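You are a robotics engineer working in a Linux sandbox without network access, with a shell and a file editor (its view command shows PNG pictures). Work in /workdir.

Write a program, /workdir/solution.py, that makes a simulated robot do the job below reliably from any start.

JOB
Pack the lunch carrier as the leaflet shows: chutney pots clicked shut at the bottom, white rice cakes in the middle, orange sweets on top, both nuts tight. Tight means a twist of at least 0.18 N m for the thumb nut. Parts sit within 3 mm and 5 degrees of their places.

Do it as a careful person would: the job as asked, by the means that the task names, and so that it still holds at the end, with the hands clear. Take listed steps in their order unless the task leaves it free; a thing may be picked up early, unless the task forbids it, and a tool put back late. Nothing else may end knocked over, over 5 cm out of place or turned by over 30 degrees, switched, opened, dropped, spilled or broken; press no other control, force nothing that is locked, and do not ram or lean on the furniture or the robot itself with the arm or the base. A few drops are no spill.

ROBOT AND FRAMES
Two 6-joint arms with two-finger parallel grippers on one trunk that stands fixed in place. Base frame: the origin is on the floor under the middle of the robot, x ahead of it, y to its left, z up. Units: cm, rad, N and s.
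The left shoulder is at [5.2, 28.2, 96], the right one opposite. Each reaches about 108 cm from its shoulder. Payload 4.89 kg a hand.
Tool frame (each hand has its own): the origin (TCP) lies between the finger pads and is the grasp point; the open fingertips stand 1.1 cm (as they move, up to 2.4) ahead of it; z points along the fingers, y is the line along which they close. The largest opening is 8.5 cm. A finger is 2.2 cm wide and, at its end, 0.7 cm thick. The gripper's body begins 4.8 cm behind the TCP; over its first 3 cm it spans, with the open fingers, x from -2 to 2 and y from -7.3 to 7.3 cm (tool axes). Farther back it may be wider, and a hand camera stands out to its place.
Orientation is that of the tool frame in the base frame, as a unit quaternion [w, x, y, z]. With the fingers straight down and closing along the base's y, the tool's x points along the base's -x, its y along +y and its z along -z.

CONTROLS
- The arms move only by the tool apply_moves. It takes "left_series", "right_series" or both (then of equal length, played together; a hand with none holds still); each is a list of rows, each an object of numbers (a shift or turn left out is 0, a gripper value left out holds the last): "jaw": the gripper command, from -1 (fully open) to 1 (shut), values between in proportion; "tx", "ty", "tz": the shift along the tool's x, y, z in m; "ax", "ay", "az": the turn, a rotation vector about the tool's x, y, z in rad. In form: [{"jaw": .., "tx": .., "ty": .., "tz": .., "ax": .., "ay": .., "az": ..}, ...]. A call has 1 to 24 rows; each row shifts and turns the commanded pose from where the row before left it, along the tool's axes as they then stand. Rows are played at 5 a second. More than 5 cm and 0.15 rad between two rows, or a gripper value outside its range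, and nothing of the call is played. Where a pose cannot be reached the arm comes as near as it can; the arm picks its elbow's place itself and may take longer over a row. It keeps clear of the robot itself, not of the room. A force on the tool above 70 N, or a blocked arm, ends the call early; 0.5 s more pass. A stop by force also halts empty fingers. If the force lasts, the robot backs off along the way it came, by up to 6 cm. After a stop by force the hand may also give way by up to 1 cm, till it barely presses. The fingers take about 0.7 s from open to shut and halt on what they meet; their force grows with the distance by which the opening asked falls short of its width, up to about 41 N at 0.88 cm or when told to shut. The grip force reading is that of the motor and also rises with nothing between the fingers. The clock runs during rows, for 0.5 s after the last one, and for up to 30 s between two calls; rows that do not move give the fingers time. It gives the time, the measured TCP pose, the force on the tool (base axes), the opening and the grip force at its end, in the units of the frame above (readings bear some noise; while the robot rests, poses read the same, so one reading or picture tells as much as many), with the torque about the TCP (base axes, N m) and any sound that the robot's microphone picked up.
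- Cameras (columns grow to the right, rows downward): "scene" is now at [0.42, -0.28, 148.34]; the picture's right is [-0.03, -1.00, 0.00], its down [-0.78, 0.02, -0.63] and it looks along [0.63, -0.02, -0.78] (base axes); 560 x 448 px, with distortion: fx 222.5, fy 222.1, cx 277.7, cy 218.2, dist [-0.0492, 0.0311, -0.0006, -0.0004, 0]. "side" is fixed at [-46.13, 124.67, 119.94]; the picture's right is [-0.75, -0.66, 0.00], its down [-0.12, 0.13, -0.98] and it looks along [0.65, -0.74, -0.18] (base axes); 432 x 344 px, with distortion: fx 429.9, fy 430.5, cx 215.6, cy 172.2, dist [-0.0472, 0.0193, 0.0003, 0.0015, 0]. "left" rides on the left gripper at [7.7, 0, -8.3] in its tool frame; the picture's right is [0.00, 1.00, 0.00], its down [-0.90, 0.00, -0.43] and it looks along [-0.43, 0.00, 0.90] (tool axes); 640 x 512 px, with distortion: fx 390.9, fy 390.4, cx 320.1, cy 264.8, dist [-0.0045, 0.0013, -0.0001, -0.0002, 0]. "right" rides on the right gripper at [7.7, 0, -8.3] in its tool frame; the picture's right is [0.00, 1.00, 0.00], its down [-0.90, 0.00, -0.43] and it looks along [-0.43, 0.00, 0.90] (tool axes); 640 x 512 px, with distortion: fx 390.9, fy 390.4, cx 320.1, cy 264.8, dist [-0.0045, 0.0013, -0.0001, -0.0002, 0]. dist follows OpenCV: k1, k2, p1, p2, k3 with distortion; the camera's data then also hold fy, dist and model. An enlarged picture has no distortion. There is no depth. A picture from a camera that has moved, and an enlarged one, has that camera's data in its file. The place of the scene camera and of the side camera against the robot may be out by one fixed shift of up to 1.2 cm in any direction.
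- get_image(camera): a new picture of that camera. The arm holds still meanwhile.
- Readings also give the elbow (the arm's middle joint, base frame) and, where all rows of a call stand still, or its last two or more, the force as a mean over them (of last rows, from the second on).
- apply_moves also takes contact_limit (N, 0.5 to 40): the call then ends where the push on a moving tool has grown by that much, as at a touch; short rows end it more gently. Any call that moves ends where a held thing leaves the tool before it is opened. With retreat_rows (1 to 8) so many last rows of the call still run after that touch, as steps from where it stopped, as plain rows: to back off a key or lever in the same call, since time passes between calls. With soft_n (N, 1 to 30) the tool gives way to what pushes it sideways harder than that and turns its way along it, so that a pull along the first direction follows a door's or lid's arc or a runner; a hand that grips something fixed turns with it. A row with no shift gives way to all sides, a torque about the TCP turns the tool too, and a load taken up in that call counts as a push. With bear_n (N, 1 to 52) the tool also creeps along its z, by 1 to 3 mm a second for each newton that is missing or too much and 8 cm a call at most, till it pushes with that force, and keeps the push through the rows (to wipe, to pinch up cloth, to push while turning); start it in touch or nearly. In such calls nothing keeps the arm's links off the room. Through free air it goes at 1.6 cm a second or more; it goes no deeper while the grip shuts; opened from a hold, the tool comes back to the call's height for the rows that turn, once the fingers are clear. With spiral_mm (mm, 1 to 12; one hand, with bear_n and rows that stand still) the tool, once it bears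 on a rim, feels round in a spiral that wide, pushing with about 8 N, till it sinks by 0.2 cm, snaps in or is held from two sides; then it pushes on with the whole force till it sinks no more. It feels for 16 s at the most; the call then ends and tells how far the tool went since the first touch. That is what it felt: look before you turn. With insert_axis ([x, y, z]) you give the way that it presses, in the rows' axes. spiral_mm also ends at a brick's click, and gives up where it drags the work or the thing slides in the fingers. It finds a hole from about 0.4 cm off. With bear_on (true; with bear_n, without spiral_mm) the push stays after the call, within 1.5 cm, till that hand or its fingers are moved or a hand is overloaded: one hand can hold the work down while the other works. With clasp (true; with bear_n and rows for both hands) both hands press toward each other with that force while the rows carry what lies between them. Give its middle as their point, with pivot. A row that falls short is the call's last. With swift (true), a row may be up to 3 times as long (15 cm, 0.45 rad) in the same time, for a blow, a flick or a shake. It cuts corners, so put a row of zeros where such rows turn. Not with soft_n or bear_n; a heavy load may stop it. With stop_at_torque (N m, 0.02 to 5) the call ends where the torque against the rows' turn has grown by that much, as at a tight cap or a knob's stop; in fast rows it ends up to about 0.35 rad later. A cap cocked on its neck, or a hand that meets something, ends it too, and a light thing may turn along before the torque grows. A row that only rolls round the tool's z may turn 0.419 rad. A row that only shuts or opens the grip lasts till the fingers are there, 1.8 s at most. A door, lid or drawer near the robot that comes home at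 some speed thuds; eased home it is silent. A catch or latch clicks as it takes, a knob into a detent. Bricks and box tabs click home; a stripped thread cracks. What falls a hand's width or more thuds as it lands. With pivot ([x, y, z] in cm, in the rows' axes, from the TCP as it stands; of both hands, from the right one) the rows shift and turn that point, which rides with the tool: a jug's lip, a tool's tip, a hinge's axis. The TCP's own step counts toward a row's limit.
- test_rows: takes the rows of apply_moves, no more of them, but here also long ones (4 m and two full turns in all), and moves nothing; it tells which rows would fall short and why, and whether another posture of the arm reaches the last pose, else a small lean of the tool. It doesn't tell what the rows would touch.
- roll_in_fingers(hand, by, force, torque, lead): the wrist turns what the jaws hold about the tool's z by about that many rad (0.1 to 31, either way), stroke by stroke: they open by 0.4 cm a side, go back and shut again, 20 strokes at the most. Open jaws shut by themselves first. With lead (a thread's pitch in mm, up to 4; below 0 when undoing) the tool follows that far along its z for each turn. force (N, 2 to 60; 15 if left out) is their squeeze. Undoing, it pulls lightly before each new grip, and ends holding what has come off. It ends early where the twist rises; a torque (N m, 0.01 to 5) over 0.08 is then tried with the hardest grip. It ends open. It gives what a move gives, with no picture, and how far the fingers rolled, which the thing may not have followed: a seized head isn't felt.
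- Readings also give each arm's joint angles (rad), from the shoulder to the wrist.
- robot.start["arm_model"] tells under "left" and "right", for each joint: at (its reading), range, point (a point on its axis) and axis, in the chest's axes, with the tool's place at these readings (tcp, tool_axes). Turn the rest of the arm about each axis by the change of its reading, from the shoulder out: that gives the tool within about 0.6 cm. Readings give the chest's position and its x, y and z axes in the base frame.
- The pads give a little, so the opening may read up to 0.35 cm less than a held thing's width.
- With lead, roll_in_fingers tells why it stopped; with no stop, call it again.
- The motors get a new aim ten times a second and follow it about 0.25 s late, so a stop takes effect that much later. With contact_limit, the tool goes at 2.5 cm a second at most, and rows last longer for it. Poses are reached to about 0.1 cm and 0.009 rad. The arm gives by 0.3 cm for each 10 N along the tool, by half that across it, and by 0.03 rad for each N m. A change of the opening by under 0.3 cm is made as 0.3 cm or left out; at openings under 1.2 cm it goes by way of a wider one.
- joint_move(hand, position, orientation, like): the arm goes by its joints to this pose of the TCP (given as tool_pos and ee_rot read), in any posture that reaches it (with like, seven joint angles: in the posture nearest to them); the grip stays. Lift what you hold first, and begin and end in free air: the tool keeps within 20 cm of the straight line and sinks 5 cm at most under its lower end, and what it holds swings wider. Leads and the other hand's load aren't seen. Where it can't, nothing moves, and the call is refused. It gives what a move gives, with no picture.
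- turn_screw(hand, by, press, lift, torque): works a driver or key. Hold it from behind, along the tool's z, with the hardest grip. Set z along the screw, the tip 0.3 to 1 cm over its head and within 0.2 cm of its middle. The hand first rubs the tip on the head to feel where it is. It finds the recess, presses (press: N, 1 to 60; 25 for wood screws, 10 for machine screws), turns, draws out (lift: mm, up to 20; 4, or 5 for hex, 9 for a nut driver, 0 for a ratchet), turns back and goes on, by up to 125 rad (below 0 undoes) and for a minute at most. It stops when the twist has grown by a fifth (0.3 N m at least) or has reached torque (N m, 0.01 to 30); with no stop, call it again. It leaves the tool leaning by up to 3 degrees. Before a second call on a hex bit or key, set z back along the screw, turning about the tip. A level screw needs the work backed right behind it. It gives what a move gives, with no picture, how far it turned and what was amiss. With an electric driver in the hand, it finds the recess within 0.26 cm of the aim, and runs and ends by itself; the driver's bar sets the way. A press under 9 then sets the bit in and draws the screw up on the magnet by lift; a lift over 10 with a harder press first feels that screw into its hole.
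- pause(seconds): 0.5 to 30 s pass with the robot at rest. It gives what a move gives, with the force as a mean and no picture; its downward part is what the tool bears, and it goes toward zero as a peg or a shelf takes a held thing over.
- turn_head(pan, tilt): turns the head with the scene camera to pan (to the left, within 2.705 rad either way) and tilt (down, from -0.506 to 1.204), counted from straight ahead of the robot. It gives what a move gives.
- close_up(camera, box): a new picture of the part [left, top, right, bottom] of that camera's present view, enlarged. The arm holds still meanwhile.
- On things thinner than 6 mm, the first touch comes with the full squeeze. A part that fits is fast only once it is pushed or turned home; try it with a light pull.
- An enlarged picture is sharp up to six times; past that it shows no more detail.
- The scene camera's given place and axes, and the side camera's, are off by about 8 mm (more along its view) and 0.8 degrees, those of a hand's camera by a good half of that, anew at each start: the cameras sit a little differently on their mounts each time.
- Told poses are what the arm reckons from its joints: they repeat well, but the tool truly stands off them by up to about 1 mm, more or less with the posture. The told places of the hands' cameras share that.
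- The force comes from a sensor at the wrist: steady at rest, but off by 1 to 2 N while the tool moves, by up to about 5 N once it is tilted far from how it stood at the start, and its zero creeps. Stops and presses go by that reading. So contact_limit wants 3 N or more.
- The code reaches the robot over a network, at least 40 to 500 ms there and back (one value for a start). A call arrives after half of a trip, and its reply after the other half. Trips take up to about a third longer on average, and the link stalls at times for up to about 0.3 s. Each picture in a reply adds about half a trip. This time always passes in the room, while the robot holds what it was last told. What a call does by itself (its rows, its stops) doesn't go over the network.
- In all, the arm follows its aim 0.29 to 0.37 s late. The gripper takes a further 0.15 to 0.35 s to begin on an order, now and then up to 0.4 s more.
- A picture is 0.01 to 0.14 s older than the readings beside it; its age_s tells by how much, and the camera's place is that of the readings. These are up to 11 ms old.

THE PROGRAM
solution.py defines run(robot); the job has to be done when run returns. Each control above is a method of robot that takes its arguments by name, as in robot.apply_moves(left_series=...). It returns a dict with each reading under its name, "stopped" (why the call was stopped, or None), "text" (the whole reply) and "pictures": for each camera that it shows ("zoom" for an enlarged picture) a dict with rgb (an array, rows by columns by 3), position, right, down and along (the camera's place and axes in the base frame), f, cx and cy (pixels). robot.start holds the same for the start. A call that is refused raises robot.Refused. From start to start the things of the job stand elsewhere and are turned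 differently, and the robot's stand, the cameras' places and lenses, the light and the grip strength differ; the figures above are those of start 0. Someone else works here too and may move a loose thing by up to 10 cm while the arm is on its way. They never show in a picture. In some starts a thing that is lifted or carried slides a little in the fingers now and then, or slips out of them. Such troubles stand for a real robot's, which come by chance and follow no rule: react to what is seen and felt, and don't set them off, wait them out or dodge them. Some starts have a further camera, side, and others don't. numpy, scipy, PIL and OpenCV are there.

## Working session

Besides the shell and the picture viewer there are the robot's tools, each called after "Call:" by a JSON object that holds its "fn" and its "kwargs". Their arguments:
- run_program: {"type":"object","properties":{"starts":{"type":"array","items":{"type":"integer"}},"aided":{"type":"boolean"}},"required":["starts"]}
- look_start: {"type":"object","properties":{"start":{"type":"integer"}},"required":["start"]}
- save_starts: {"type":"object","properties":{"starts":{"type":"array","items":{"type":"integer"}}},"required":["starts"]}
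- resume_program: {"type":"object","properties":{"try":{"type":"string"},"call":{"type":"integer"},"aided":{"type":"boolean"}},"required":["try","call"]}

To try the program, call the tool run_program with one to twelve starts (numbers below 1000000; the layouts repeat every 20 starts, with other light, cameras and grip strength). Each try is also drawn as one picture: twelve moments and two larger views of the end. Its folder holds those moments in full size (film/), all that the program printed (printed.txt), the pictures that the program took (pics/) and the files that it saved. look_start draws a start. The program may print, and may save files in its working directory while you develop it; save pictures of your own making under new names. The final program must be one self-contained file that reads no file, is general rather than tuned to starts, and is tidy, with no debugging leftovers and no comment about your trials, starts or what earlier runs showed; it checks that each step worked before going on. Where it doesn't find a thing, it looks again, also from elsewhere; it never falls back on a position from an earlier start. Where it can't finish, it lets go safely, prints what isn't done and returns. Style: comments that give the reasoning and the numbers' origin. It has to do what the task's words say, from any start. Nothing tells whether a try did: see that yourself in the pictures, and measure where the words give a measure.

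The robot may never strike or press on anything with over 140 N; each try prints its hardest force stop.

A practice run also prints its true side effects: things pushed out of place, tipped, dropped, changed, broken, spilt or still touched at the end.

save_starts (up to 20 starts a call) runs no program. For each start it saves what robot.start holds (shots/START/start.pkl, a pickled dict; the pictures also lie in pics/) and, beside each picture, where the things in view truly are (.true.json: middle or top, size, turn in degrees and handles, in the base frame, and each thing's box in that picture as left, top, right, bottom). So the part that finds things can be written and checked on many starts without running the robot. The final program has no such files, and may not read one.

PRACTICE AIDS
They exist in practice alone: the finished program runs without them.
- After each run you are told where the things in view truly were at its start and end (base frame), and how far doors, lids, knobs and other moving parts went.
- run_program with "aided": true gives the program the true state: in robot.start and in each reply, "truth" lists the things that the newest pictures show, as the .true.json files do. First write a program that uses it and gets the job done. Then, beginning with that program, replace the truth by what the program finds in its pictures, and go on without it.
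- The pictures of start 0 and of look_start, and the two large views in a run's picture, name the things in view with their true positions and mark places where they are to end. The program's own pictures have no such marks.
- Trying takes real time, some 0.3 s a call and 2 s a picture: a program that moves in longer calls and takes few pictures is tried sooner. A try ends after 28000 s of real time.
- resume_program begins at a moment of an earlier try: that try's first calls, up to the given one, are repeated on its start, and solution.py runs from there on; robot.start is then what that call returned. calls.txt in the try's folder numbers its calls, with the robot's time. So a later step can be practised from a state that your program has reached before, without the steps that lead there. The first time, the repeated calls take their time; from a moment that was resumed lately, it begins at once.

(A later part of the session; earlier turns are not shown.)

```bash
cd /workdir; cat src/g_pack.py
```

```text
# ---------------------------------------------------------------- handling things

LEANS = np.radians((0, 10, -10, 20, -20, 30, -30, 40, -40, 50, -50))
IN_HAND = {TIN: (0.2, 0.1, 0.3, 0.02, 0.04, 0.02), LID: (0.2, 0.2, 0.3, 0.03, 0.03, 0.03),
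           HANDLE: (0.25, 0.08, 0.3, 0.02, 0.04, 0.01)}


class Hands(Bench):

    def reach(self, arm, part, grip, grasp):
        """Brings the open fingers round the part, after a last look from just above it."""
        above = 5.0 if isinstance(grip, Pinch) else max(part.kind.height + 2, 5.5) - grip.tip
        freedom = (0.1, 0.1, 0.1, 0, 0, 0) if isinstance(grip, Pinch) else flat(part.kind)
        arm.jaws(grip.wide)
        self.go(arm, withdrawn(part.T @ grasp, above))
        supposed = part.T
        if not self.see(part, arm.look(0.5), freedom) and not isinstance(grip, Pinch) or apart(part.T, supposed) > 0.6:
            raise Trouble(f"the {part.kind.name} is not where it was")
        arm.settle(withdrawn(part.T @ grasp, above))
        way = (part.T @ grasp - withdrawn(part.T @ grasp, above))[:3, 3]
        goal = pose(way) @ arm.aim
        if arm.move(goal, step=0.5, feel=5) and np.linalg.norm((arm.aim - goal)[:3, 3]) > 0.4:
            raise Trouble(f"the fingers met something on the way to the {part.kind.name}")

    def pick(self, arm, part, grip, grasp):
        self.reach(arm, part, grip, grasp)
        for asked in grip.asked - 0.05 * np.arange(5):
            # Food is gripped no harder than needed. The jaws make no small steps, so they start afresh.
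            arm.jaws(max(asked, 0))
            if arm.read("gripper_force") > 1.0:
                break
            arm.jaws(grip.loose)
        arm.grip = grip
        if not arm.holding:
            raise Trouble(f"the fingers missed the {part.kind.name}")
        arm.held, arm.held_at, arm.taken_from = part, inv(arm.pose) @ part.T, part.T
        arm.move(raised(arm.aim, 2), step=0.7)
        self.check_hold(arm)

    def check_hold(self, arm):
        """Measures how the part sits in the fingers now. So close up, half the pixels are plenty,
        and faint edges in the hand's shadow stand out better. One picture tells little about
        depth, so a slide is believed only where it fits clearly better than a firm hold."""
        part = arm.held
        if not arm.holding:
            raise Trouble(f"the {part.kind.name} has slipped out")
        if isinstance(arm.grip, Pinch):
            return
        views, others = [arm.look(0.5)], [other for other in self.parts if other is not part]
        firm, slid = (Part(part.kind, part.T, part.kind.held) for _ in range(2))
        agreed, fit = max((locate(firm, views, flat(part.kind) / 6, others), firm),
                          (locate(slid, views, IN_HAND.get(part.kind, (0.15, 0.06, 0.3, 0, 0, 0)), others) - 0.07, slid), key=first)
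        if agreed > SEEN:
            part.T, arm.held_at = fit.T, inv(arm.pose) @ fit.T

    def lower(self, arm, goal, height):
        """Sets the held part down by feel. The arm stops late, so the last stretch is slow. An early
        touch within 0.9 cm may come from a slide in the fingers; the next look decides."""
        part = arm.held
        arm.settle(raised(goal @ inv(arm.held_at), height), arm.held_at[:3, 3])
        if not arm.sink(height - 0.4, feel=4):
            arm.sink(0.55, feel=3, step=0.08)
        if part.T[2, 3] - goal[2, 3] > 0.9:
            raise Trouble(f"the {part.kind.name} does not go down")

    def let_go(self, arm, rise):
        self.parts.remove(arm.held)
        self.last_seen, arm.held = arm.held.middle, None
        arm.jaws(arm.grip.loose)
        arm.move(withdrawn(arm.aim, rise), step=1.5)

    def set_down(self, arm, goal):
        part = arm.held
        self.go(arm, raised(goal @ inv(arm.held_at), 5.5))
        self.check_hold(arm)
        self.lower(arm, goal, 5.5)
        self.let_go(arm, 6)
        self.parts.append(Part(part.kind, goal))

    def free_spots(self, part):
        """Poses on the near side of the table with the most room all round."""
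        grid = plan_grid(self.table.T[:2, 3], self.table.kind.radius, self.table.T[2, 3], 3.0).reshape(-1, 3)
        grid = grid[(grid[:, 0] < self.table.T[0, 3] - 5) & (self.table.distance(grid) < 0.01)]
        spots = np.array([level(p, yaw) for p in grid for yaw in np.arange(0, part.kind.period + 0.01, np.pi / 8)])
        points = part.kind.bulk[::3] @ spots[:, :3, :3].transpose(0, 2, 1) + spots[:, None, :3, 3]
        room = [-2 * self.table.beside(points)]
        room += [other.beside(points) - 5 * (other.kind in (FRAME, LEAFLET)) for other in self.parts if other is not part]
        room = np.min(room, axis=(0, 2))
        return [spots[k] for k in np.argsort(-room)[:4] if room[k] > 2]

    def set_aside(self, part, limit):
        """Takes a part to a free spot, if that is less awkward than limit; tells whether it did."""
        goals = [T for spot in self.free_spots(part) for T in alike(part.kind, spot)]
        cost, arm, start, grasp, goal = plan_transfer(self.arms, part, goals, self.obstacles, LEANS)
        if cost < limit:
            part.T = start
            self.pick(arm, part, GRIPS[part.kind], grasp)
            self.set_down(arm, goal)
        return cost < limit

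    def rescue(self, part):
        cost, arm, grip, grasp, goal = plan_rescue(self.arms, part, self.free_spots(part), self.obstacles)
        if np.isinf(cost):
            raise Trouble(f"no way to take hold of the {part.kind.name}")
        self.pick(arm, part, grip, grasp)
        self.set_down(arm, goal)

    def clear_ground(self):
        """Moves what the growing carrier would fence in, such as the handle that lies between it
        and the leaflet."""
        full = Part(Kind("full carrier", [block(ROD_TOP - 1, 6.2)]), self.placed[0].T)
        for part in self.loose:
            if apart(part.T, full.T) < 18:
                later = plan_transfer(self.arms, part, alike(part.kind, raised(full.T, ROD_TOP + 3)), self.obstacles + [full], LEANS)[0]
                if later > 1.5:
                    self.set_aside(part, later - 1)

    def empty_hand(self, arm):
        """Puts back what the hand holds, or else sets it down on what is under it, and backs off."""
        if arm.held and arm.holding:
            try:
                return self.set_down(arm, arm.taken_from)
            except Trouble:
                if arm.held and arm.holding:
                    arm.sink(arm.held.middle[2] - self.table.T[2, 3], feel=4, step=0.3)
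        rise = 5 if arm.posture(raised(arm.aim, 5)[None], np.zeros((0, 4)))[0] > 1 else 0
        if arm.held:
            self.let_go(arm, rise)
        else:
            arm.jaws(min(arm.width + 0.6, OPEN))
            arm.move(withdrawn(arm.aim, rise), step=1.5)


# ---------------------------------------------------------------- the job

class Packer(Hands):

    def __init__(self, robot):
        super().__init__(robot)
        self.fastened = set()   # steps whose pot lid has clicked or whose nut is run down
        self.tight = set()

    def seat(self, step):
        """Where the part of this step belongs. A loose lid belongs on its pot, wherever that stands;
        a shut one takes the pot along, and so belongs over the well."""
        kind, base, offset = STEPS[step]
        return (self.seat(base) if kind is CAP and step in self.fastened else self.placed[base].T) @ level(offset)

    def confirm(self, step, view):
        """Counts the part of this step as placed if the picture shows it within 2 mm of its place;
        the rods see to that for what is threaded on them."""
        kind, base, _ = STEPS[step]
        part = self.placed.pop(step, Part(kind, self.seat(step)))
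        if part in self.parts:
            self.parts.remove(part)
        if len(self.all(kind)) < kind.count and self.see(part, view, flat(kind)):
            self.parts.append(part)
            if apart(part.T, self.seat(step)) < (0.2 if base else 0.7):
                self.placed[step] = part
        return step in self.placed

    def inspect(self):
        """Looks down on the carrier, and notes which parts of the open tier are in their places."""
        frame, view = self.placed[0], None
        for arm in sorted(self.arms, key=lambda arm: arm is not self.busy):
            yaw = heading(arm.aim @ FINGERS_DOWN)
            yaw += wrap(heading(frame.T) + np.pi / 2 - yaw, np.pi)      # a rod on either side of the fingers
            view = view or self.view(arm, carry(frame.T, (0, 0, ROD_TOP)), 21, yaw, -0.44)
        if not view:
            raise Trouble("no hand gets over the carrier")
        contents = list(itertools.takewhile(lambda step: not STEPS[step][0].period, range(self.tier + 1, len(STEPS) + 1)))
        # The lid has much the outline of the open tin: what tells is that it hides the contents.
        covered = self.next_step and self.next_step not in contents and not any(
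            self.see(self.placed[step], view, flat(STEPS[step][0]) / 6) for step in contents[-2:])
        if not (covered and self.confirm(self.next_step, view)) and self.follow_carrier(view, FLAT / 2):
            for step in reversed(contents):
                hidden = step in self.placed and STEPS[step][0] is POT and any(
                    apart(cap.T, self.placed[step].T) < 2 for cap in self.all(CAP))
                if STEPS[step][1] in self.placed and not hidden:
                    self.confirm(step, view)
        self.see(frame, view, FLAT / 3)     # the eyelets have a millimetre of play on the rods

    def survey(self, yaw):
        """Looks at everything afresh, and closely at what has come to lie somewhere new."""
        before = self.loose
        views = [view for arm in self.arms for view in self.overview(arm, yaw)]
        self.take_stock(views)
        new = [part for part in self.loose if not any(old.kind is part.kind and apart(old.T, part.T) < 0.5 for old in before)]
        self.inspect()
        for part in new:
            self.examine(part)
        for kind in GRIPS:
            if len(self.all(kind)) < kind.count:
                self.parts.append(Search(kind, views, self.parts, self.table).find(self.last_seen, 10)[1])
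                self.examine(self.parts[-1])

    def fetch(self, kind, seat):
        """Picks up a loose part of this kind in a grasp that suits the seat: one that lies in or on
        something if there is one, else the handiest. Where that is hard, the part is set down on
        a free spot first, and taken anew."""
        for last_chance in (False, True):
            parts = [part for part in self.loose if part.kind is kind]
            if not parts:
                raise Trouble(f"no {kind.name} in sight")
            parts = [part for part in parts if part.T[2, 3] > self.stand(kind, part.T)[2, 3] + 0.25] or parts
            plans = [(*plan_transfer(self.arms, part, alike(kind, seat), self.obstacles, LEANS[:5]), part) for part in parts]
            cost, arm, start, grasp, goal, part = min(plans, key=first)
            if cost < 4 or last_chance or apart(part.T, seat) < 1 or not self.set_aside(part, cost - 1):
                break
        if np.isinf(cost):
            self.rescue(part)
            raise Trouble(f"the {kind.name} had to be freed first")
        part.T = start
        self.pick(arm, part, GRIPS[kind], grasp)
        return arm, goal

    def put(self, step):
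        """Takes the part over its place, aims by a picture that shows both, and sets it down."""
        kind, base, _ = STEPS[step]
        arm, goal = self.fetch(kind, self.seat(step))
        turn = inv(self.seat(step)) @ goal
        if base == 0:   # high enough to show the rods' tips, then just over them
            rods = self.placed[0].T[2, 3] + ROD_TOP - goal[2, 3]
            high, low = rods + 2.5, rods + 0.7 - (3.4 if kind is TIN else 0)
        else:
            high, low = self.placed[self.tier].T[2, 3] + TIN.height + 2 - goal[2, 3], (1.6 if kind is CAP else 1.0)
        self.go(arm, raised(goal @ inv(arm.held_at), high))
        self.check_hold(arm)
        view = arm.look()
        if not self.follow_carrier(view, (0.12, 0.12, 0, 0, 0, 0.003)):
            raise Trouble("the carrier is not where it was")
        if base != self.tier:
            self.see(self.placed[base], view, (0.05, 0.05, 0, 0, 0, 0))
        arm.settle(raised(self.seat(step) @ turn @ inv(arm.held_at), high), arm.held_at[:3, 3])
        if arm.sink(high - low, feel=4):
            raise Trouble(f"the {kind.name} met something over its place")
        self.check_hold(arm)
        self.lower(arm, self.seat(step) @ turn, low)
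        self.let_go(arm, 7)
        self.inspect()
        if step not in self.placed and not any(apart(part.T, goal) < 1 for part in self.loose):
            raise Trouble(f"the {kind.name} is not in its place")

    def press_shut(self, cap):
        """Presses on the middle of the lid with the shut fingers, no harder than it takes."""
        arm = self.busy
        arm.jaws(0)
        on_top = hand_pose(carry(cap.T, (0, 0, CAP.height + fingertip(0))), heading(arm.aim @ FINGERS_DOWN))
        self.go(arm, raised(on_top, 3))
        arm.settle(raised(on_top, 0.5))
        for force in (25, 40):
            arm.sink(2.7, feel=force, step=0.12)
            arm.move(raised(on_top, 0.5), step=0.5)
            if "snap" in arm.heard:
                return
        raise Trouble("the pot lid did not click")

    def turn_nut(self, nut, angle):
        """Screws the nut down by this angle, or until it is tight; tells whether it is."""
        cost, arm, start, grasp, _ = plan_transfer(self.arms, nut, alike(NUT, nut.T), self.obstacles, [0])
        if np.isinf(cost):
            raise Trouble("no hand gets at the thumb nut")
        nut.T = start
        self.reach(arm, nut, GRIPS[NUT], grasp)
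        stopped = None
        while angle > 1 and not stopped:
            stopped = arm.take_reply(self.robot.roll_in_fingers(hand=arm.side, by=min(angle, 30), torque=0.25, lead=1.0))
            rolled = arm.reply["fingers rolled"]
            angle, nut.T = angle - max(rolled, 1), raised(nut.T, -0.1 * rolled / (2 * np.pi))
        arm.aim = arm.pose
        arm.move(raised(arm.aim, 5), step=1.5)
        return bool(stopped) and "torque asked" in stopped

    def advance(self):
        """Does the next thing that the job needs."""
        fallen = [part for part in self.loose if tilt(part.T) > 0.02]
        unfastened = [step for step, part in self.placed.items() if part.kind in (CAP, NUT) and step not in self.fastened]
        if fallen:
            self.rescue(max(fallen, key=lambda part: part.middle[2]))
            if not self.examine(self.parts[-1]):
                raise Trouble("what was set down has rolled away")
        elif unfastened:
            part = self.placed[unfastened[0]]
            if part.kind is CAP:
                self.press_shut(part)
            else:
                self.turn_nut(part, 32)
            self.fastened.add(unfastened[0])
            self.inspect()
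        elif self.next_step:
            for arm in self.arms:
                arm.heard = ""
            if STEPS[self.next_step][0] is TIN and self.tier:
                self.clear_ground()
            self.put(self.next_step)
        else:
            step = max(set(STEPS) - self.tight)
            if not self.turn_nut(self.placed[step], 25):
                raise Trouble("the thumb nut does not come tight")
            self.tight.add(step)

    def pack(self):
        self.prepare()
        disturbed, best, tries = False, 0, 0
        while len(self.tight) < NUT.count and tries < 10:
            try:
                if disturbed:
                    self.empty_hand(self.busy or self.arms[0])
                    self.survey(0.8 * (tries % 3 - 1))
                disturbed = False
                self.advance()
            except (Trouble, self.robot.Refused) as trouble:
                print(f"{trouble}; looking again")
                disturbed = True
            done = len(self.placed) + len(self.fastened) + len(self.tight)
            best, tries = max(best, done), 0 if done > best else tries + 1
        self.park(self.busy)


def run(robot):
    Packer(robot).pack()
```

```bash
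cd /workdir; for f in log.py fake.py bench.py t_stock.py both.sh fit.py cr.py tr.py l.sh lg.sh sub.py data.py; do echo "#### $f"; cat dev/$f; done
```

```text
#### log.py


# ======== development logging (not part of the final program)
import pickle as _pk, time as _time, traceback as _tb
np.set_printoptions(precision=2, suppress=True, linewidth=200)
_N={'frame':'carrier frame','tin':'lunch tin','handle':'carrier handle','sweet':'sweet ball'}
_S=dict(truth=None,n=0,t=0,fits=[],f=None)
def _log(*a):
    print('%4d %6.1f'%(_S['n'],_S['t']),*a,file=_S['f'],flush=True)
class _Spy:
    def __init__(s,r): s._r=r; s.start=r.start; s.Refused=r.Refused
    def __getattr__(s,name):
        def call(**k):
            r=getattr(s._r,name)(**k); _S['n']+=1; _S['t']=r.get('time',_S['t'])
            if r.get('pictures'):
                _S['truth']=r.get('truth')
                for c,p in r['pictures'].items(): p['n']='%03d_%s'%(_S['n'],c); p['truth']=r.get('truth')
            h='left' if 'left_series' in k or k.get('hand')=='left' else 'right'
            rows=k.get(h+'_series',[{}])
            if h+'_tool_pos' in r and (r['stopped'] or r.get('heard') or 'jaw' in rows[0] or 'contact_limit' in k or name!='apply_moves' or 'bear_n' in k or 'stop_at_torque' in k):
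                _log('    ',name[:5],h[0],{a:b for a,b in k.items() if 'series' not in a and a!='hand'} or '',r[h+'_tool_pos'],'F',r[h+'_ft_force'],'Mz',r[h+'_moment'][2],'w',r[h+'_grip_width'],'g',r[h+'_gripper_force'],r.get('heard') or r.get('fingers rolled') or '',(r['stopped'] or '').split(': ')[-1][:50])
            return r
        return call
_vi=View.__init__
def _vinit(s,picture,*a,**k):
    _vi(s,picture,*a,**k); s.n=picture.get('n'); s.truth=picture.get('truth')
View.__init__=_vinit
def _err(part,truth):
    T=[t for t in truth or [] if t['name']==_N.get(part.kind.name,part.kind.name)]
    if not T: return ''
    c=carry(part.T,(0,0,part.kind.height/2)); t=min(T,key=lambda t:np.linalg.norm(t['centre']-c))
    return 'err %s tilt %s'%(c-t['centre'],t['tilt'])+(' yaw %.1f'%np.degrees(wrap(heading(part.T)-np.radians(t['yaw']),np.pi)) if part.kind.period else '')
_loc=locate
def locate(part,views,freedom,others=(),**k):
    T0=part.T; q=_loc(part,views,freedom,others,**k); d=inv(T0)@part.T
    _S['fits'].append(dict(kind=part.kind.name,T0=T0,T=part.T,q=q,freedom=freedom,by=_tb.extract_stack()[-2].name,views=[(v.n,v.camera.mount,v.camera.table_tint,np.float32(v.fingers),v.truth,v.rgb.shape[1]/640) for v in views],others=[(o.kind.name,o.T) for o in others if o is not part]))
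    if len(views)<4: _log('  fit',_tb.extract_stack()[-2].name,part.kind.name,'q %.2f'%q,'moved',d[:3,3],np.degrees(turn_of(d)).round(1),_err(part,views[-1].truth))
    return q
_pt=plan_transfer
def plan_transfer(arms,part,*a,**k):
    t=_time.time(); r=_pt(arms,part,*a,**k)
    _log('  plan',part.kind.name,part.T[:2,3],'cost %.2f'%r[0],*([r[1].side,'lean %.0f'%np.degrees(np.arcsin(-r[3][2,0])),'yaw %.0f -> %.0f'%tuple(np.degrees(heading(T@r[3]@FINGERS_DOWN)) for T in(r[2],r[4])),r[4][:3,3]] if r[1] else []),'%.1fs'%(_time.time()-t))
    return r
def _wrap(cls,name,after=None):
    f=getattr(cls,name)
    def g(s,*a,**k):
        _log(name.upper(),*[getattr(x,'name',None) or x.kind.name for x in a if isinstance(x,(Kind,Part))])
        try: r=f(s,*a,**k)
        except Trouble as e: _log('!! TROUBLE in',name,e); raise
        if after: after(s,r,*a)
        return r
    setattr(cls,name,g)
def _dump(s):
    return dict(table=(s.table.T,s.table.kind.blocks),parts=[(p.kind.name,p.T) for p in s.parts],stack=[s.parts.index(p) for p in s.stack],cams=[(a.camera.mount,a.camera.table_tint,a.aim) for a in s.arms],busy=s.busy and s.arms.index(s.busy))
def _restore(s,d):
    s.set_table(Part(Kind('table',1,d['table'][1],None,0),d['table'][0])); K={k.name:k for k in KINDS}
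    s.parts=[Part(K[k],T) for k,T in d['parts']]; s.stack=[s.parts[i] for i in d['stack']]; s.busy=None if d['busy'] is None else s.arms[d['busy']]
    for a,(m,t,aim) in zip(s.arms,d['cams']): a.camera.mount,a.camera.table_tint,a.aim=m,t,aim
_ds=Packer.do_step; _CK={}
def _do(s,*a,**k):
    _CK[_S['n']]=_dump(s); _pk.dump(_CK,open('ck.pkl','wb')); return _ds(s,*a,**k)
Packer.do_step=_do
def _resume(run,n):
    Packer.prepare=lambda s,*a:_restore(s,_pk.load(open('/workdir/runs/%s/ck.pkl'%run,'rb'))[n]); _S['n']=n
for _n in('do_step','in_place','set_aside','survey','recover','prepare','turn_up'):
    if hasattr(Packer,_n): _wrap(Packer,_n)
_wrap(Bench,'calibrate',lambda s,r,a,*_:_log('  mount',a.camera.mount[:3,3],'z',r[1]))
_wrap(Bench,'take_stock',lambda s,r,*a:_log('  found',len(s.parts),*['%s%s'%(p.kind.name,p.T[:3,3].round(1)) for p in s.parts if p not in s.stack[1:]]))
def print(*a,**k):
    import builtins
    if 'file' in k: return builtins.print(*a,**k)
    builtins.print(_S['n'],*a); _log('!! PRINT',*a)
def _report(truth):
    by=lambda n:[t for t in truth if t['name']==n]
    P=lambda t:level(t['centre'],np.radians(t['yaw']))
    if not by('carrier frame'): return 'no frame'
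    F=P(by('carrier frame')[0])@level((0,0,-7.5)); out=[]
    for t in truth:
        k=[k for k in GRIPS if _N.get(k.name,k.name)==t['name']]
        if not k: continue
        k=k[0]; c=carry(inv(F),t['centre'])-(0,0,k.height/2); seats=[np.zeros(3)]
        for kk,b,o in STEPS: seats.append(seats[b]+o)
        d=min((c-s+(0,0,{NUT:.6,CAP:.1}.get(k,0)) for s,st in zip(seats[1:],STEPS) if st[0] is k),key=np.linalg.norm)
        out.append('%s %.2f%s'%(k.name.split()[-1],np.linalg.norm(d),'/t%d'%t['tilt'] if t['tilt'] else ''))
    return ' '.join(out)
_pa=Packer.pack
def _pack(s):
    r=_pa(s)
    if 'truth' in s.robot.start and len(s.stack)>12:
        T=[]; a=s.arms[1]; c=carry(s.stack[0].T,(0,0,6))
        for yaw,lean in ((-.7,.44),(.3,.44),(1.3,.44),(.3,-.44)):
            v=s.view(a,c,36,yaw,lean)
            for tr in (v.truth,s.robot.get_image(camera='scene')['truth'] if lean<0 else []):
                T=[u for u in T if not any(u['name']==t['name'] and np.linalg.norm(np.subtract(u['centre'],t['centre']))<1.5 for t in tr)]+list(tr)
        print('END',_report(T))
    return r
Packer.pack=_pack
_run=run
def run(robot):
    _S['f']=open('log.txt','w'); t=_time.time()
    try: _run(_Spy(robot))
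    except Trouble as e: print('TROUBLE',e)
    finally:
        _pk.dump(_S['fits'],open('fits.pkl','wb')); _log('real %.0f s'%(_time.time()-t))
#### fake.py
import sys,time; sys.path.insert(0,'dev')
from data import *
G=lib(); globals().update(G)
np.set_printoptions(precision=1,suppress=True,linewidth=200)
class Fake:
    Refused=ValueError
    def __init__(s,n):
        s.start=pickle.load(open(f'shots/{n}/start.pkl','rb')); s.st=dict(s.start); s.T={}; s.rows=0
    def apply_moves(s,**k):
        h='left' if 'left_series' in k else 'right'; arm=s.P.arms[h=='right']; T=s.T.get(h,arm.pose)
        for r in k[h+'_series']:
            g=lambda *a:np.array([r.get(x,0) for x in a]); s.rows+=1
            assert np.linalg.norm(g('tx','ty','tz'))<=.05 and np.linalg.norm(g('ax','ay','az'))<=.42,r
            T=T@pose(g('tx','ty','tz')*100,g('ax','ay','az'))
            if 'jaw' in r:
                w=(1-r['jaw'])*4.25; gr=GRIPS.get(s.kind); s.st[h+'_grip_width']=gr.width if gr and abs(w-gr.asked)<.01 else w
        s.T[h]=T; s.st[h+'_tool_pos']=T[:3,3]; s.st[h+'_ee_rot']=np.roll(Rotation.from_matrix(T[:3,:3]).as_quat(),1)
        s.st[h+'_gripper_force']=5
        return dict(s.st,stopped=None,text='',heard='snap')
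    def roll_in_fingers(s,**k): return dict(s.st,stopped='torque asked' if k['by']==25 else None,text='',**{'fingers rolled':min(k['by'],18 if k['by']!=25 else 6)})
G['locate']=lambda *a,**k:1.; G['agreement']=lambda *a,**k:1.; Arm.look=lambda s:None; G['print']=lambda *a:out.append(str(a[0])) if a[0]!='tight' else 0
pt=plan_transfer; last={}
def ptl(arms,part,*a,**k):
    r=pt(arms,part,*a,**k); last[part]=r; return r
G['plan_transfer']=ptl
pick=Packer.pick
def pk(s,arm,part,grasp,*a):
    s.robot.kind=part.kind; r=last[part]
    out.append('%s%s %s%.0f %.1f'%('*' if sys._getframe(1).f_code.co_name=='set_aside' else '',part.kind.name.split()[-1][:4],arm.side[0].upper(),np.degrees(np.arcsin(-grasp[2,0]))+0,r[0])); pick(s,arm,part,grasp,*a)
Packer.pick=pk
def screw(s,arm,goal,h): s.lower(arm,goal,h); s.let_go(arm,7)
def rec(s,*a): raise KeyError
Packer.recover=rec
def world(s,n):
    f=f'tmp/table{n}.pkl'
    if not os.path.exists(f):
        import t_det; t=t_det.loadc(n)[2]; pickle.dump((t.T,t.kind.blocks),open(f,'wb'))
    T,b=pickle.load(open(f,'rb')); s.set_table(Part(Kind('table',1,b,None,0),T))
    for arm in s.arms: arm.move(s.rest(arm))
    out.append(str([len([1 for v in s.overview(a,0)]) for a in s.arms]))
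    s.parts=[Part(KINDS[i],T) for i,T in pickle.load(open(f'tmp/parts{n}.pkl','rb'))]; s.stack=s.all(FRAME); s.top.T = level(s.top.T[:3, 3], wrap(heading(s.top.T), np.pi))
Arm.look=lambda s,*a:1
if __name__=='__main__':
  for n in map(int,sys.argv[1:]):
    out=[]; R=Fake(n); R.kind=None; P=R.P=Packer(R); Packer.prepare=lambda s,*a:world(s,n); t=time.time()
    try: P.pack()
    except (Trouble,KeyError) as e: out.append('TROUBLE '+str(e))
    print(n,'|'.join(out),'rows',R.rows,'%.0fs'%(time.time()-t),flush=True)
#### bench.py
# refits recorded single-view fits; prints agreement and error per (caller, kind)
import sys,collections; sys.path.insert(0,'dev')
from fit import *
SC=float(os.environ.get('SC',0)); KS=os.environ.get('KS','').split(',')
R=collections.defaultdict(list)
for run in sys.argv[1:]:
    for f in fits(run):
        if len(f['views'])>1 or not any(k in f['kind'] for k in KS): continue
        p,V,O=setup(f); d=np.linalg.norm(V[0].T[:3,3]-p.T[:3,3]); fr=np.array(f['freedom'])
        tag='slid' if f['by']=='check_hold' and fr[2]>0 else 'firm' if f['by']=='check_hold' else 'near' if d<21 else 'far'
        if SC and tag=='near': p,V,O=setup(f,SC)
        if f['by']=='check_hold' and p.kind is CAKE: p.kind=PINCHED_CAKE
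        if tag=='slid' and not os.environ.get('SLID'): continue
        e0=terr(p,V[0].truth); q=locate(p,V,fr,O); e=terr(p,V[0].truth)
        if not np.linalg.norm(e0[:3])<1.2 or e0[4]>10: tag='NEG'
        R[f['kind'],tag].append((q,np.hypot(*e[:2]),e[2]))
for k,v in sorted(R.items()):
    v=np.array(v); print('%-12s %-5s n%3d q %s  xy %.2f max %.2f  z %.2f +-%.2f'%(*k,len(v),np.percentile(v[:,0],(0,10,50,100)),v[:,1].mean(),v[:,1].max(),v[:,2].mean(),v[:,2].std()))
#### t_stock.py
import sys; sys.path.insert(0,'dev')
from fit import *
for run in sys.argv[1:]:
  ck=pickle.load(open(f'runs/{run}/ck.pkl','rb')); d=list(ck.values())[0]; table=Part(Kind('table',1,d['table'][1],None,0),d['table'][0]); done=set()
  for f in fits(run):
    if f['kind']=='leaflet' and f['n'] not in done and len(done)<int(os.environ.get('N',9)):
        done.add(f['n']); p,V,parts=setup(f); out=[]; truth=[t for v in V for t in v.truth or []]
        for k in KINDS[:int(os.environ.get("K",99))]:
            want=k.count-sum(p.kind is k for p in parts); c=[]
            for sc,T in propose(k,V,table,k.count+3) if want else ():
                on=k in GRIPS and any(depth_outside(TRAY.blocks,carry(inv(t.T),T[:3,3])[:2])<0 for t in parts if t.kind is TRAY)
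                p=Part(k,raised(T,.4*on)); c.append((locate(p,V,flat(k),parts),sc,p))
            c.sort(key=lambda a:-a[0]-a[1]); parts+=[a[2] for a in c[:want]]
            if want: out.append(k.name.split()[-1][:4]+' '+' |'.join('%02.0f/%02.0f'%(100*a[0],100*a[1])+('X' if i==0 and np.linalg.norm(terr(a[2],truth)[:2])>.4 else '') for i,a in enumerate(c[want-1:want+1])))
        print(run[9:],f['n'],'; '.join(out),flush=True)
#### both.sh
#!/bin/bash
export OMP_NUM_THREADS=1 OPENBLAS_NUM_THREADS=1; cd /workdir
python3 $1 $(seq 0 9) > tmp/a.txt 2>&1 & python3 $1 $(seq 10 14) 16 17 18 19 > tmp/b.txt 2>&1; wait; cat tmp/a.txt tmp/b.txt
#### fit.py
import sys,time; sys.path.insert(0,'dev')
from t_cal import *
KN={k.name:k for k in KINDS}
def fits(run):
    d='runs/'+run; F=pickle.load(open(d+'/fits.pkl','rb'))
    calls=[int(l.split()[0]) for l in open(d+'/calls.txt') if 'get_image' in l or 'close_up' in l]
    fs=[f for f in sorted(glob.glob(d+'/pics/*.png'),key=lambda f:int(os.path.basename(f).split('_')[0])) if '/000_' not in f]
    m=dict(zip(calls[::-1],fs[::-1]))
    for f in F: f['files']=[m.get(int(v[0].split('_')[0])) for v in f['views']]; f['n']=int(f['views'][-1][0].split('_')[0]); f['run']=run
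    return F
def setup(f,scale=None):
    V=[]
    for (n,mount,tint,fing,truth,*sc),file in zip(f['views'],f['files']):
        c=Camera(); c.mount,c.table_tint=mount,tint; v=View(pic(file),c,fing,*([scale] if scale else sc)); v.truth=truth; V.append(v)
    return Part(KN[f['kind']],f['T0']),V,[Part(KN[k],T) for k,T in f['others'] if k in KN]
def terr(part,truth):
    T=[t for t in truth or [] if t['name']==NAME.get(part.kind.name,part.kind.name)]
    if not T: return np.full(5,np.nan)
    c=carry(part.T,(0,0,part.kind.height/2)); t=min(T,key=lambda t:np.linalg.norm(t['centre']-c))
    return np.r_[c-t['centre'],np.degrees(wrap(heading(part.T)-np.radians(t['yaw']),np.pi)) if part.kind.period else 0,t['tilt']]
if __name__=='__main__':
    ims=[]; k=float(os.environ.get('K',1))
    for f in fits(sys.argv[1]):
        if str(f['n']) in sys.argv[2:] and len(f['views'])<4:
            p,V,O=setup(f); q=Part(p.kind,f['T'])
            for x in ((p,q) if not os.environ.get('AFTER') else (q,)):
                im=draw(V[-1],[x],k,O); cv2.putText(im,'%d %s %s %.2f'%(f['n'],f['by'],f['kind'],agreement(x,V,O)),(5,20),0,.6,(255,255,0),2); ims.append(im)
    mont(ims,int(os.environ.get('C',2)))
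#### cr.py
# crops of fits: cr.py run:n:kind ...
import sys; sys.path.insert(0,'dev')
from fit import *
ims=[]; S=int(os.environ.get('S',320)); cache={}
for a in sys.argv[1:]:
    w=a.split(':')
    if len(w)==3: run=w.pop(0)
    if run not in cache: cache[run]=fits(run)
    rod=w[1][:3]=='rod'
    f=[f for f in cache[run] if f['n']==int(w[0]) and ('frame' if rod else w[1]) in f['kind']][-1]
    p,V,O=setup(f); p.T=f['T0' if os.environ.get('PRE') else 'T']; v=V[-1]
    c=carry(p.T,(0,0,p.kind.height/2)); half=p.kind.radius*1.25+.7
    if rod: c=carry(p.T,(ROD_X*(1 if w[1][3]=='+' else -1),0,14.3)); half=1.5
    q=v.project(c); k=S/2/(half*v.focal[0]/carry(inv(v.T),c)[2]); M=np.array([[k,0,S/2-k*q[0]],[0,k,S/2-k*q[1]]])
    im=cv2.warpAffine(np.uint8(255*(v.rgb/255)**.8),M,(S,S),flags=cv2.INTER_CUBIC); _,px,n=outline(p,v,O)
    if len(px):
        for x,ok in zip(px,nearest_edges(v,px,n,.9+.04*v.focal[0]/np.linalg.norm(v.T[:3,3]-p.T[:3,3]))[1]):
            x=np.rint(M@[*x,1]).astype(int); cv2.rectangle(im,x.tolist(),(x+1).tolist(),(0,255,0) if ok else (255,0,255),-1)
    cv2.putText(im,'%s %d %s %.2f'%(run[9:],f['n'],f['by'],f['q']),(3,14),0,.45,(255,255,0)); ims.append(im)
mont(ims,min(len(ims),int(os.environ.get('C',4))))
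#### tr.py
# changes of the truth over a run
import sys,pickle,numpy as np
F=pickle.load(open('runs/'+sys.argv[1]+'/fits.pkl','rb')); seen=set(); done=set()
for f in F:
    for v in f['views']:
        if v[0] in done: continue
        done.add(v[0]); out=[]
        for t in v[4] or []:
            k=(t['name'],tuple(t['centre']),t.get('tilt'),t.get('yaw'))
            if k not in seen and 'yaw' in t and (len(sys.argv)<4 or any(a in t['name'] for a in sys.argv[3:])): out.append('%s %s t%s y%.0f'%(k[0].split()[-1],*k[1:]))
            seen.add(k)
        if out and int(v[0].split('_')[0])>=int(sys.argv[2]): print(v[0],'; '.join(out))
#### l.sh
#!/bin/bash
/workdir/dev/lg.sh "$@" | grep -v -E " c[45] .*g [0-9.]+ $| plan |IN_PLACE|follow_carrier tin q 0.[89]" | sed 's/fit //; s/check_hold/hold/; s/moved //'
#### lg.sh
#!/bin/bash
# short view of a log: lg.sh run from to
awk -v a=${2:-0} -v b=${3:-99999} '$1>=a && $1<=b' /workdir/runs/$1/log.txt | grep -v -E "apply [lr]  \[.* g 0\.[0-9] +$" | sed -E "s/\{'contact_limit': ([0-9]+)\}/c\1/; s/the force on the tool changed.*/TOUCH/; s/ +/ /g; s/\[ /[/g; s/ \]/]/g; s/([0-9])\. /\1 /g; s/([0-9])\.\]/\1]/g; s/-0([] ])/0\1/g; s/ \[0 0 0\]//; s/ tilt 0//; s/^ ?([0-9]+) [0-9.]+/\1/; s/,//g; s/ apply//; s/ Mz -?0\.0[0-9]?//" | cut -c1-190
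#### sub.py
def sub(f,a,b):
    f='/workdir/'+f; s=open(f).read(); assert s.count(a)==1,(f,a[:60],s.count(a)); open(f,'w').write(s.replace(a,b))
def cut(f,a,z,b):
    f='/workdir/'+f; s=open(f).read(); assert s.count(a)==1,(f,a[:60],s.count(a)); i=s.index(a); j=s.index(z,i+1) if z else len(s); open(f,'w').write(s[:i]+b+s[j:])
#### data.py
import json,glob,pickle,numpy as np,cv2,os
def pic(f):
    j=json.load(open(f[:-4]+'.json')); j={k:(np.array(v) if isinstance(v,list) else v) for k,v in j.items()}
    j['rgb']=cv2.imread(f)[:,:,::-1].copy(); j['file']=f; return j
def folder(s): return glob.glob(f'runs/01[234]_start{s}')[0]
def survey(s):
    d=folder(s); rect,truth,log=pickle.load(open(d+'/log.pkl','rb'))
    fs=[f for f in sorted(glob.glob(d+'/pics/*.png')) if '/000_' not in f]
    return truth,pic(fs[0]),[(l,pic(f)) for l,f in zip(log,fs[1:])]
def lib(*names):
    g={}
    src=''.join(open(f).read() for f in sorted(glob.glob('src/*.py')))
    open('tmp/lib.py','w').write(src); exec(compile(src,'tmp/lib.py','exec'),g); g.pop('__doc__',None); return g
def mont(ims,cols,out='tmp/m.png'):
    h=max(i.shape[0] for i in ims); w=max(i.shape[1] for i in ims)
    W=np.zeros((h*((len(ims)+cols-1)//cols),w*cols,3),np.uint8)
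    for k,i in enumerate(ims):
        if i.ndim==2: i=np.dstack([i]*3)
        W[k//cols*h:k//cols*h+i.shape[0],k%cols*w:k%cols*w+i.shape[1]]=np.clip(i,0,255)
    cv2.imwrite(out,W[:,:,::-1])
```

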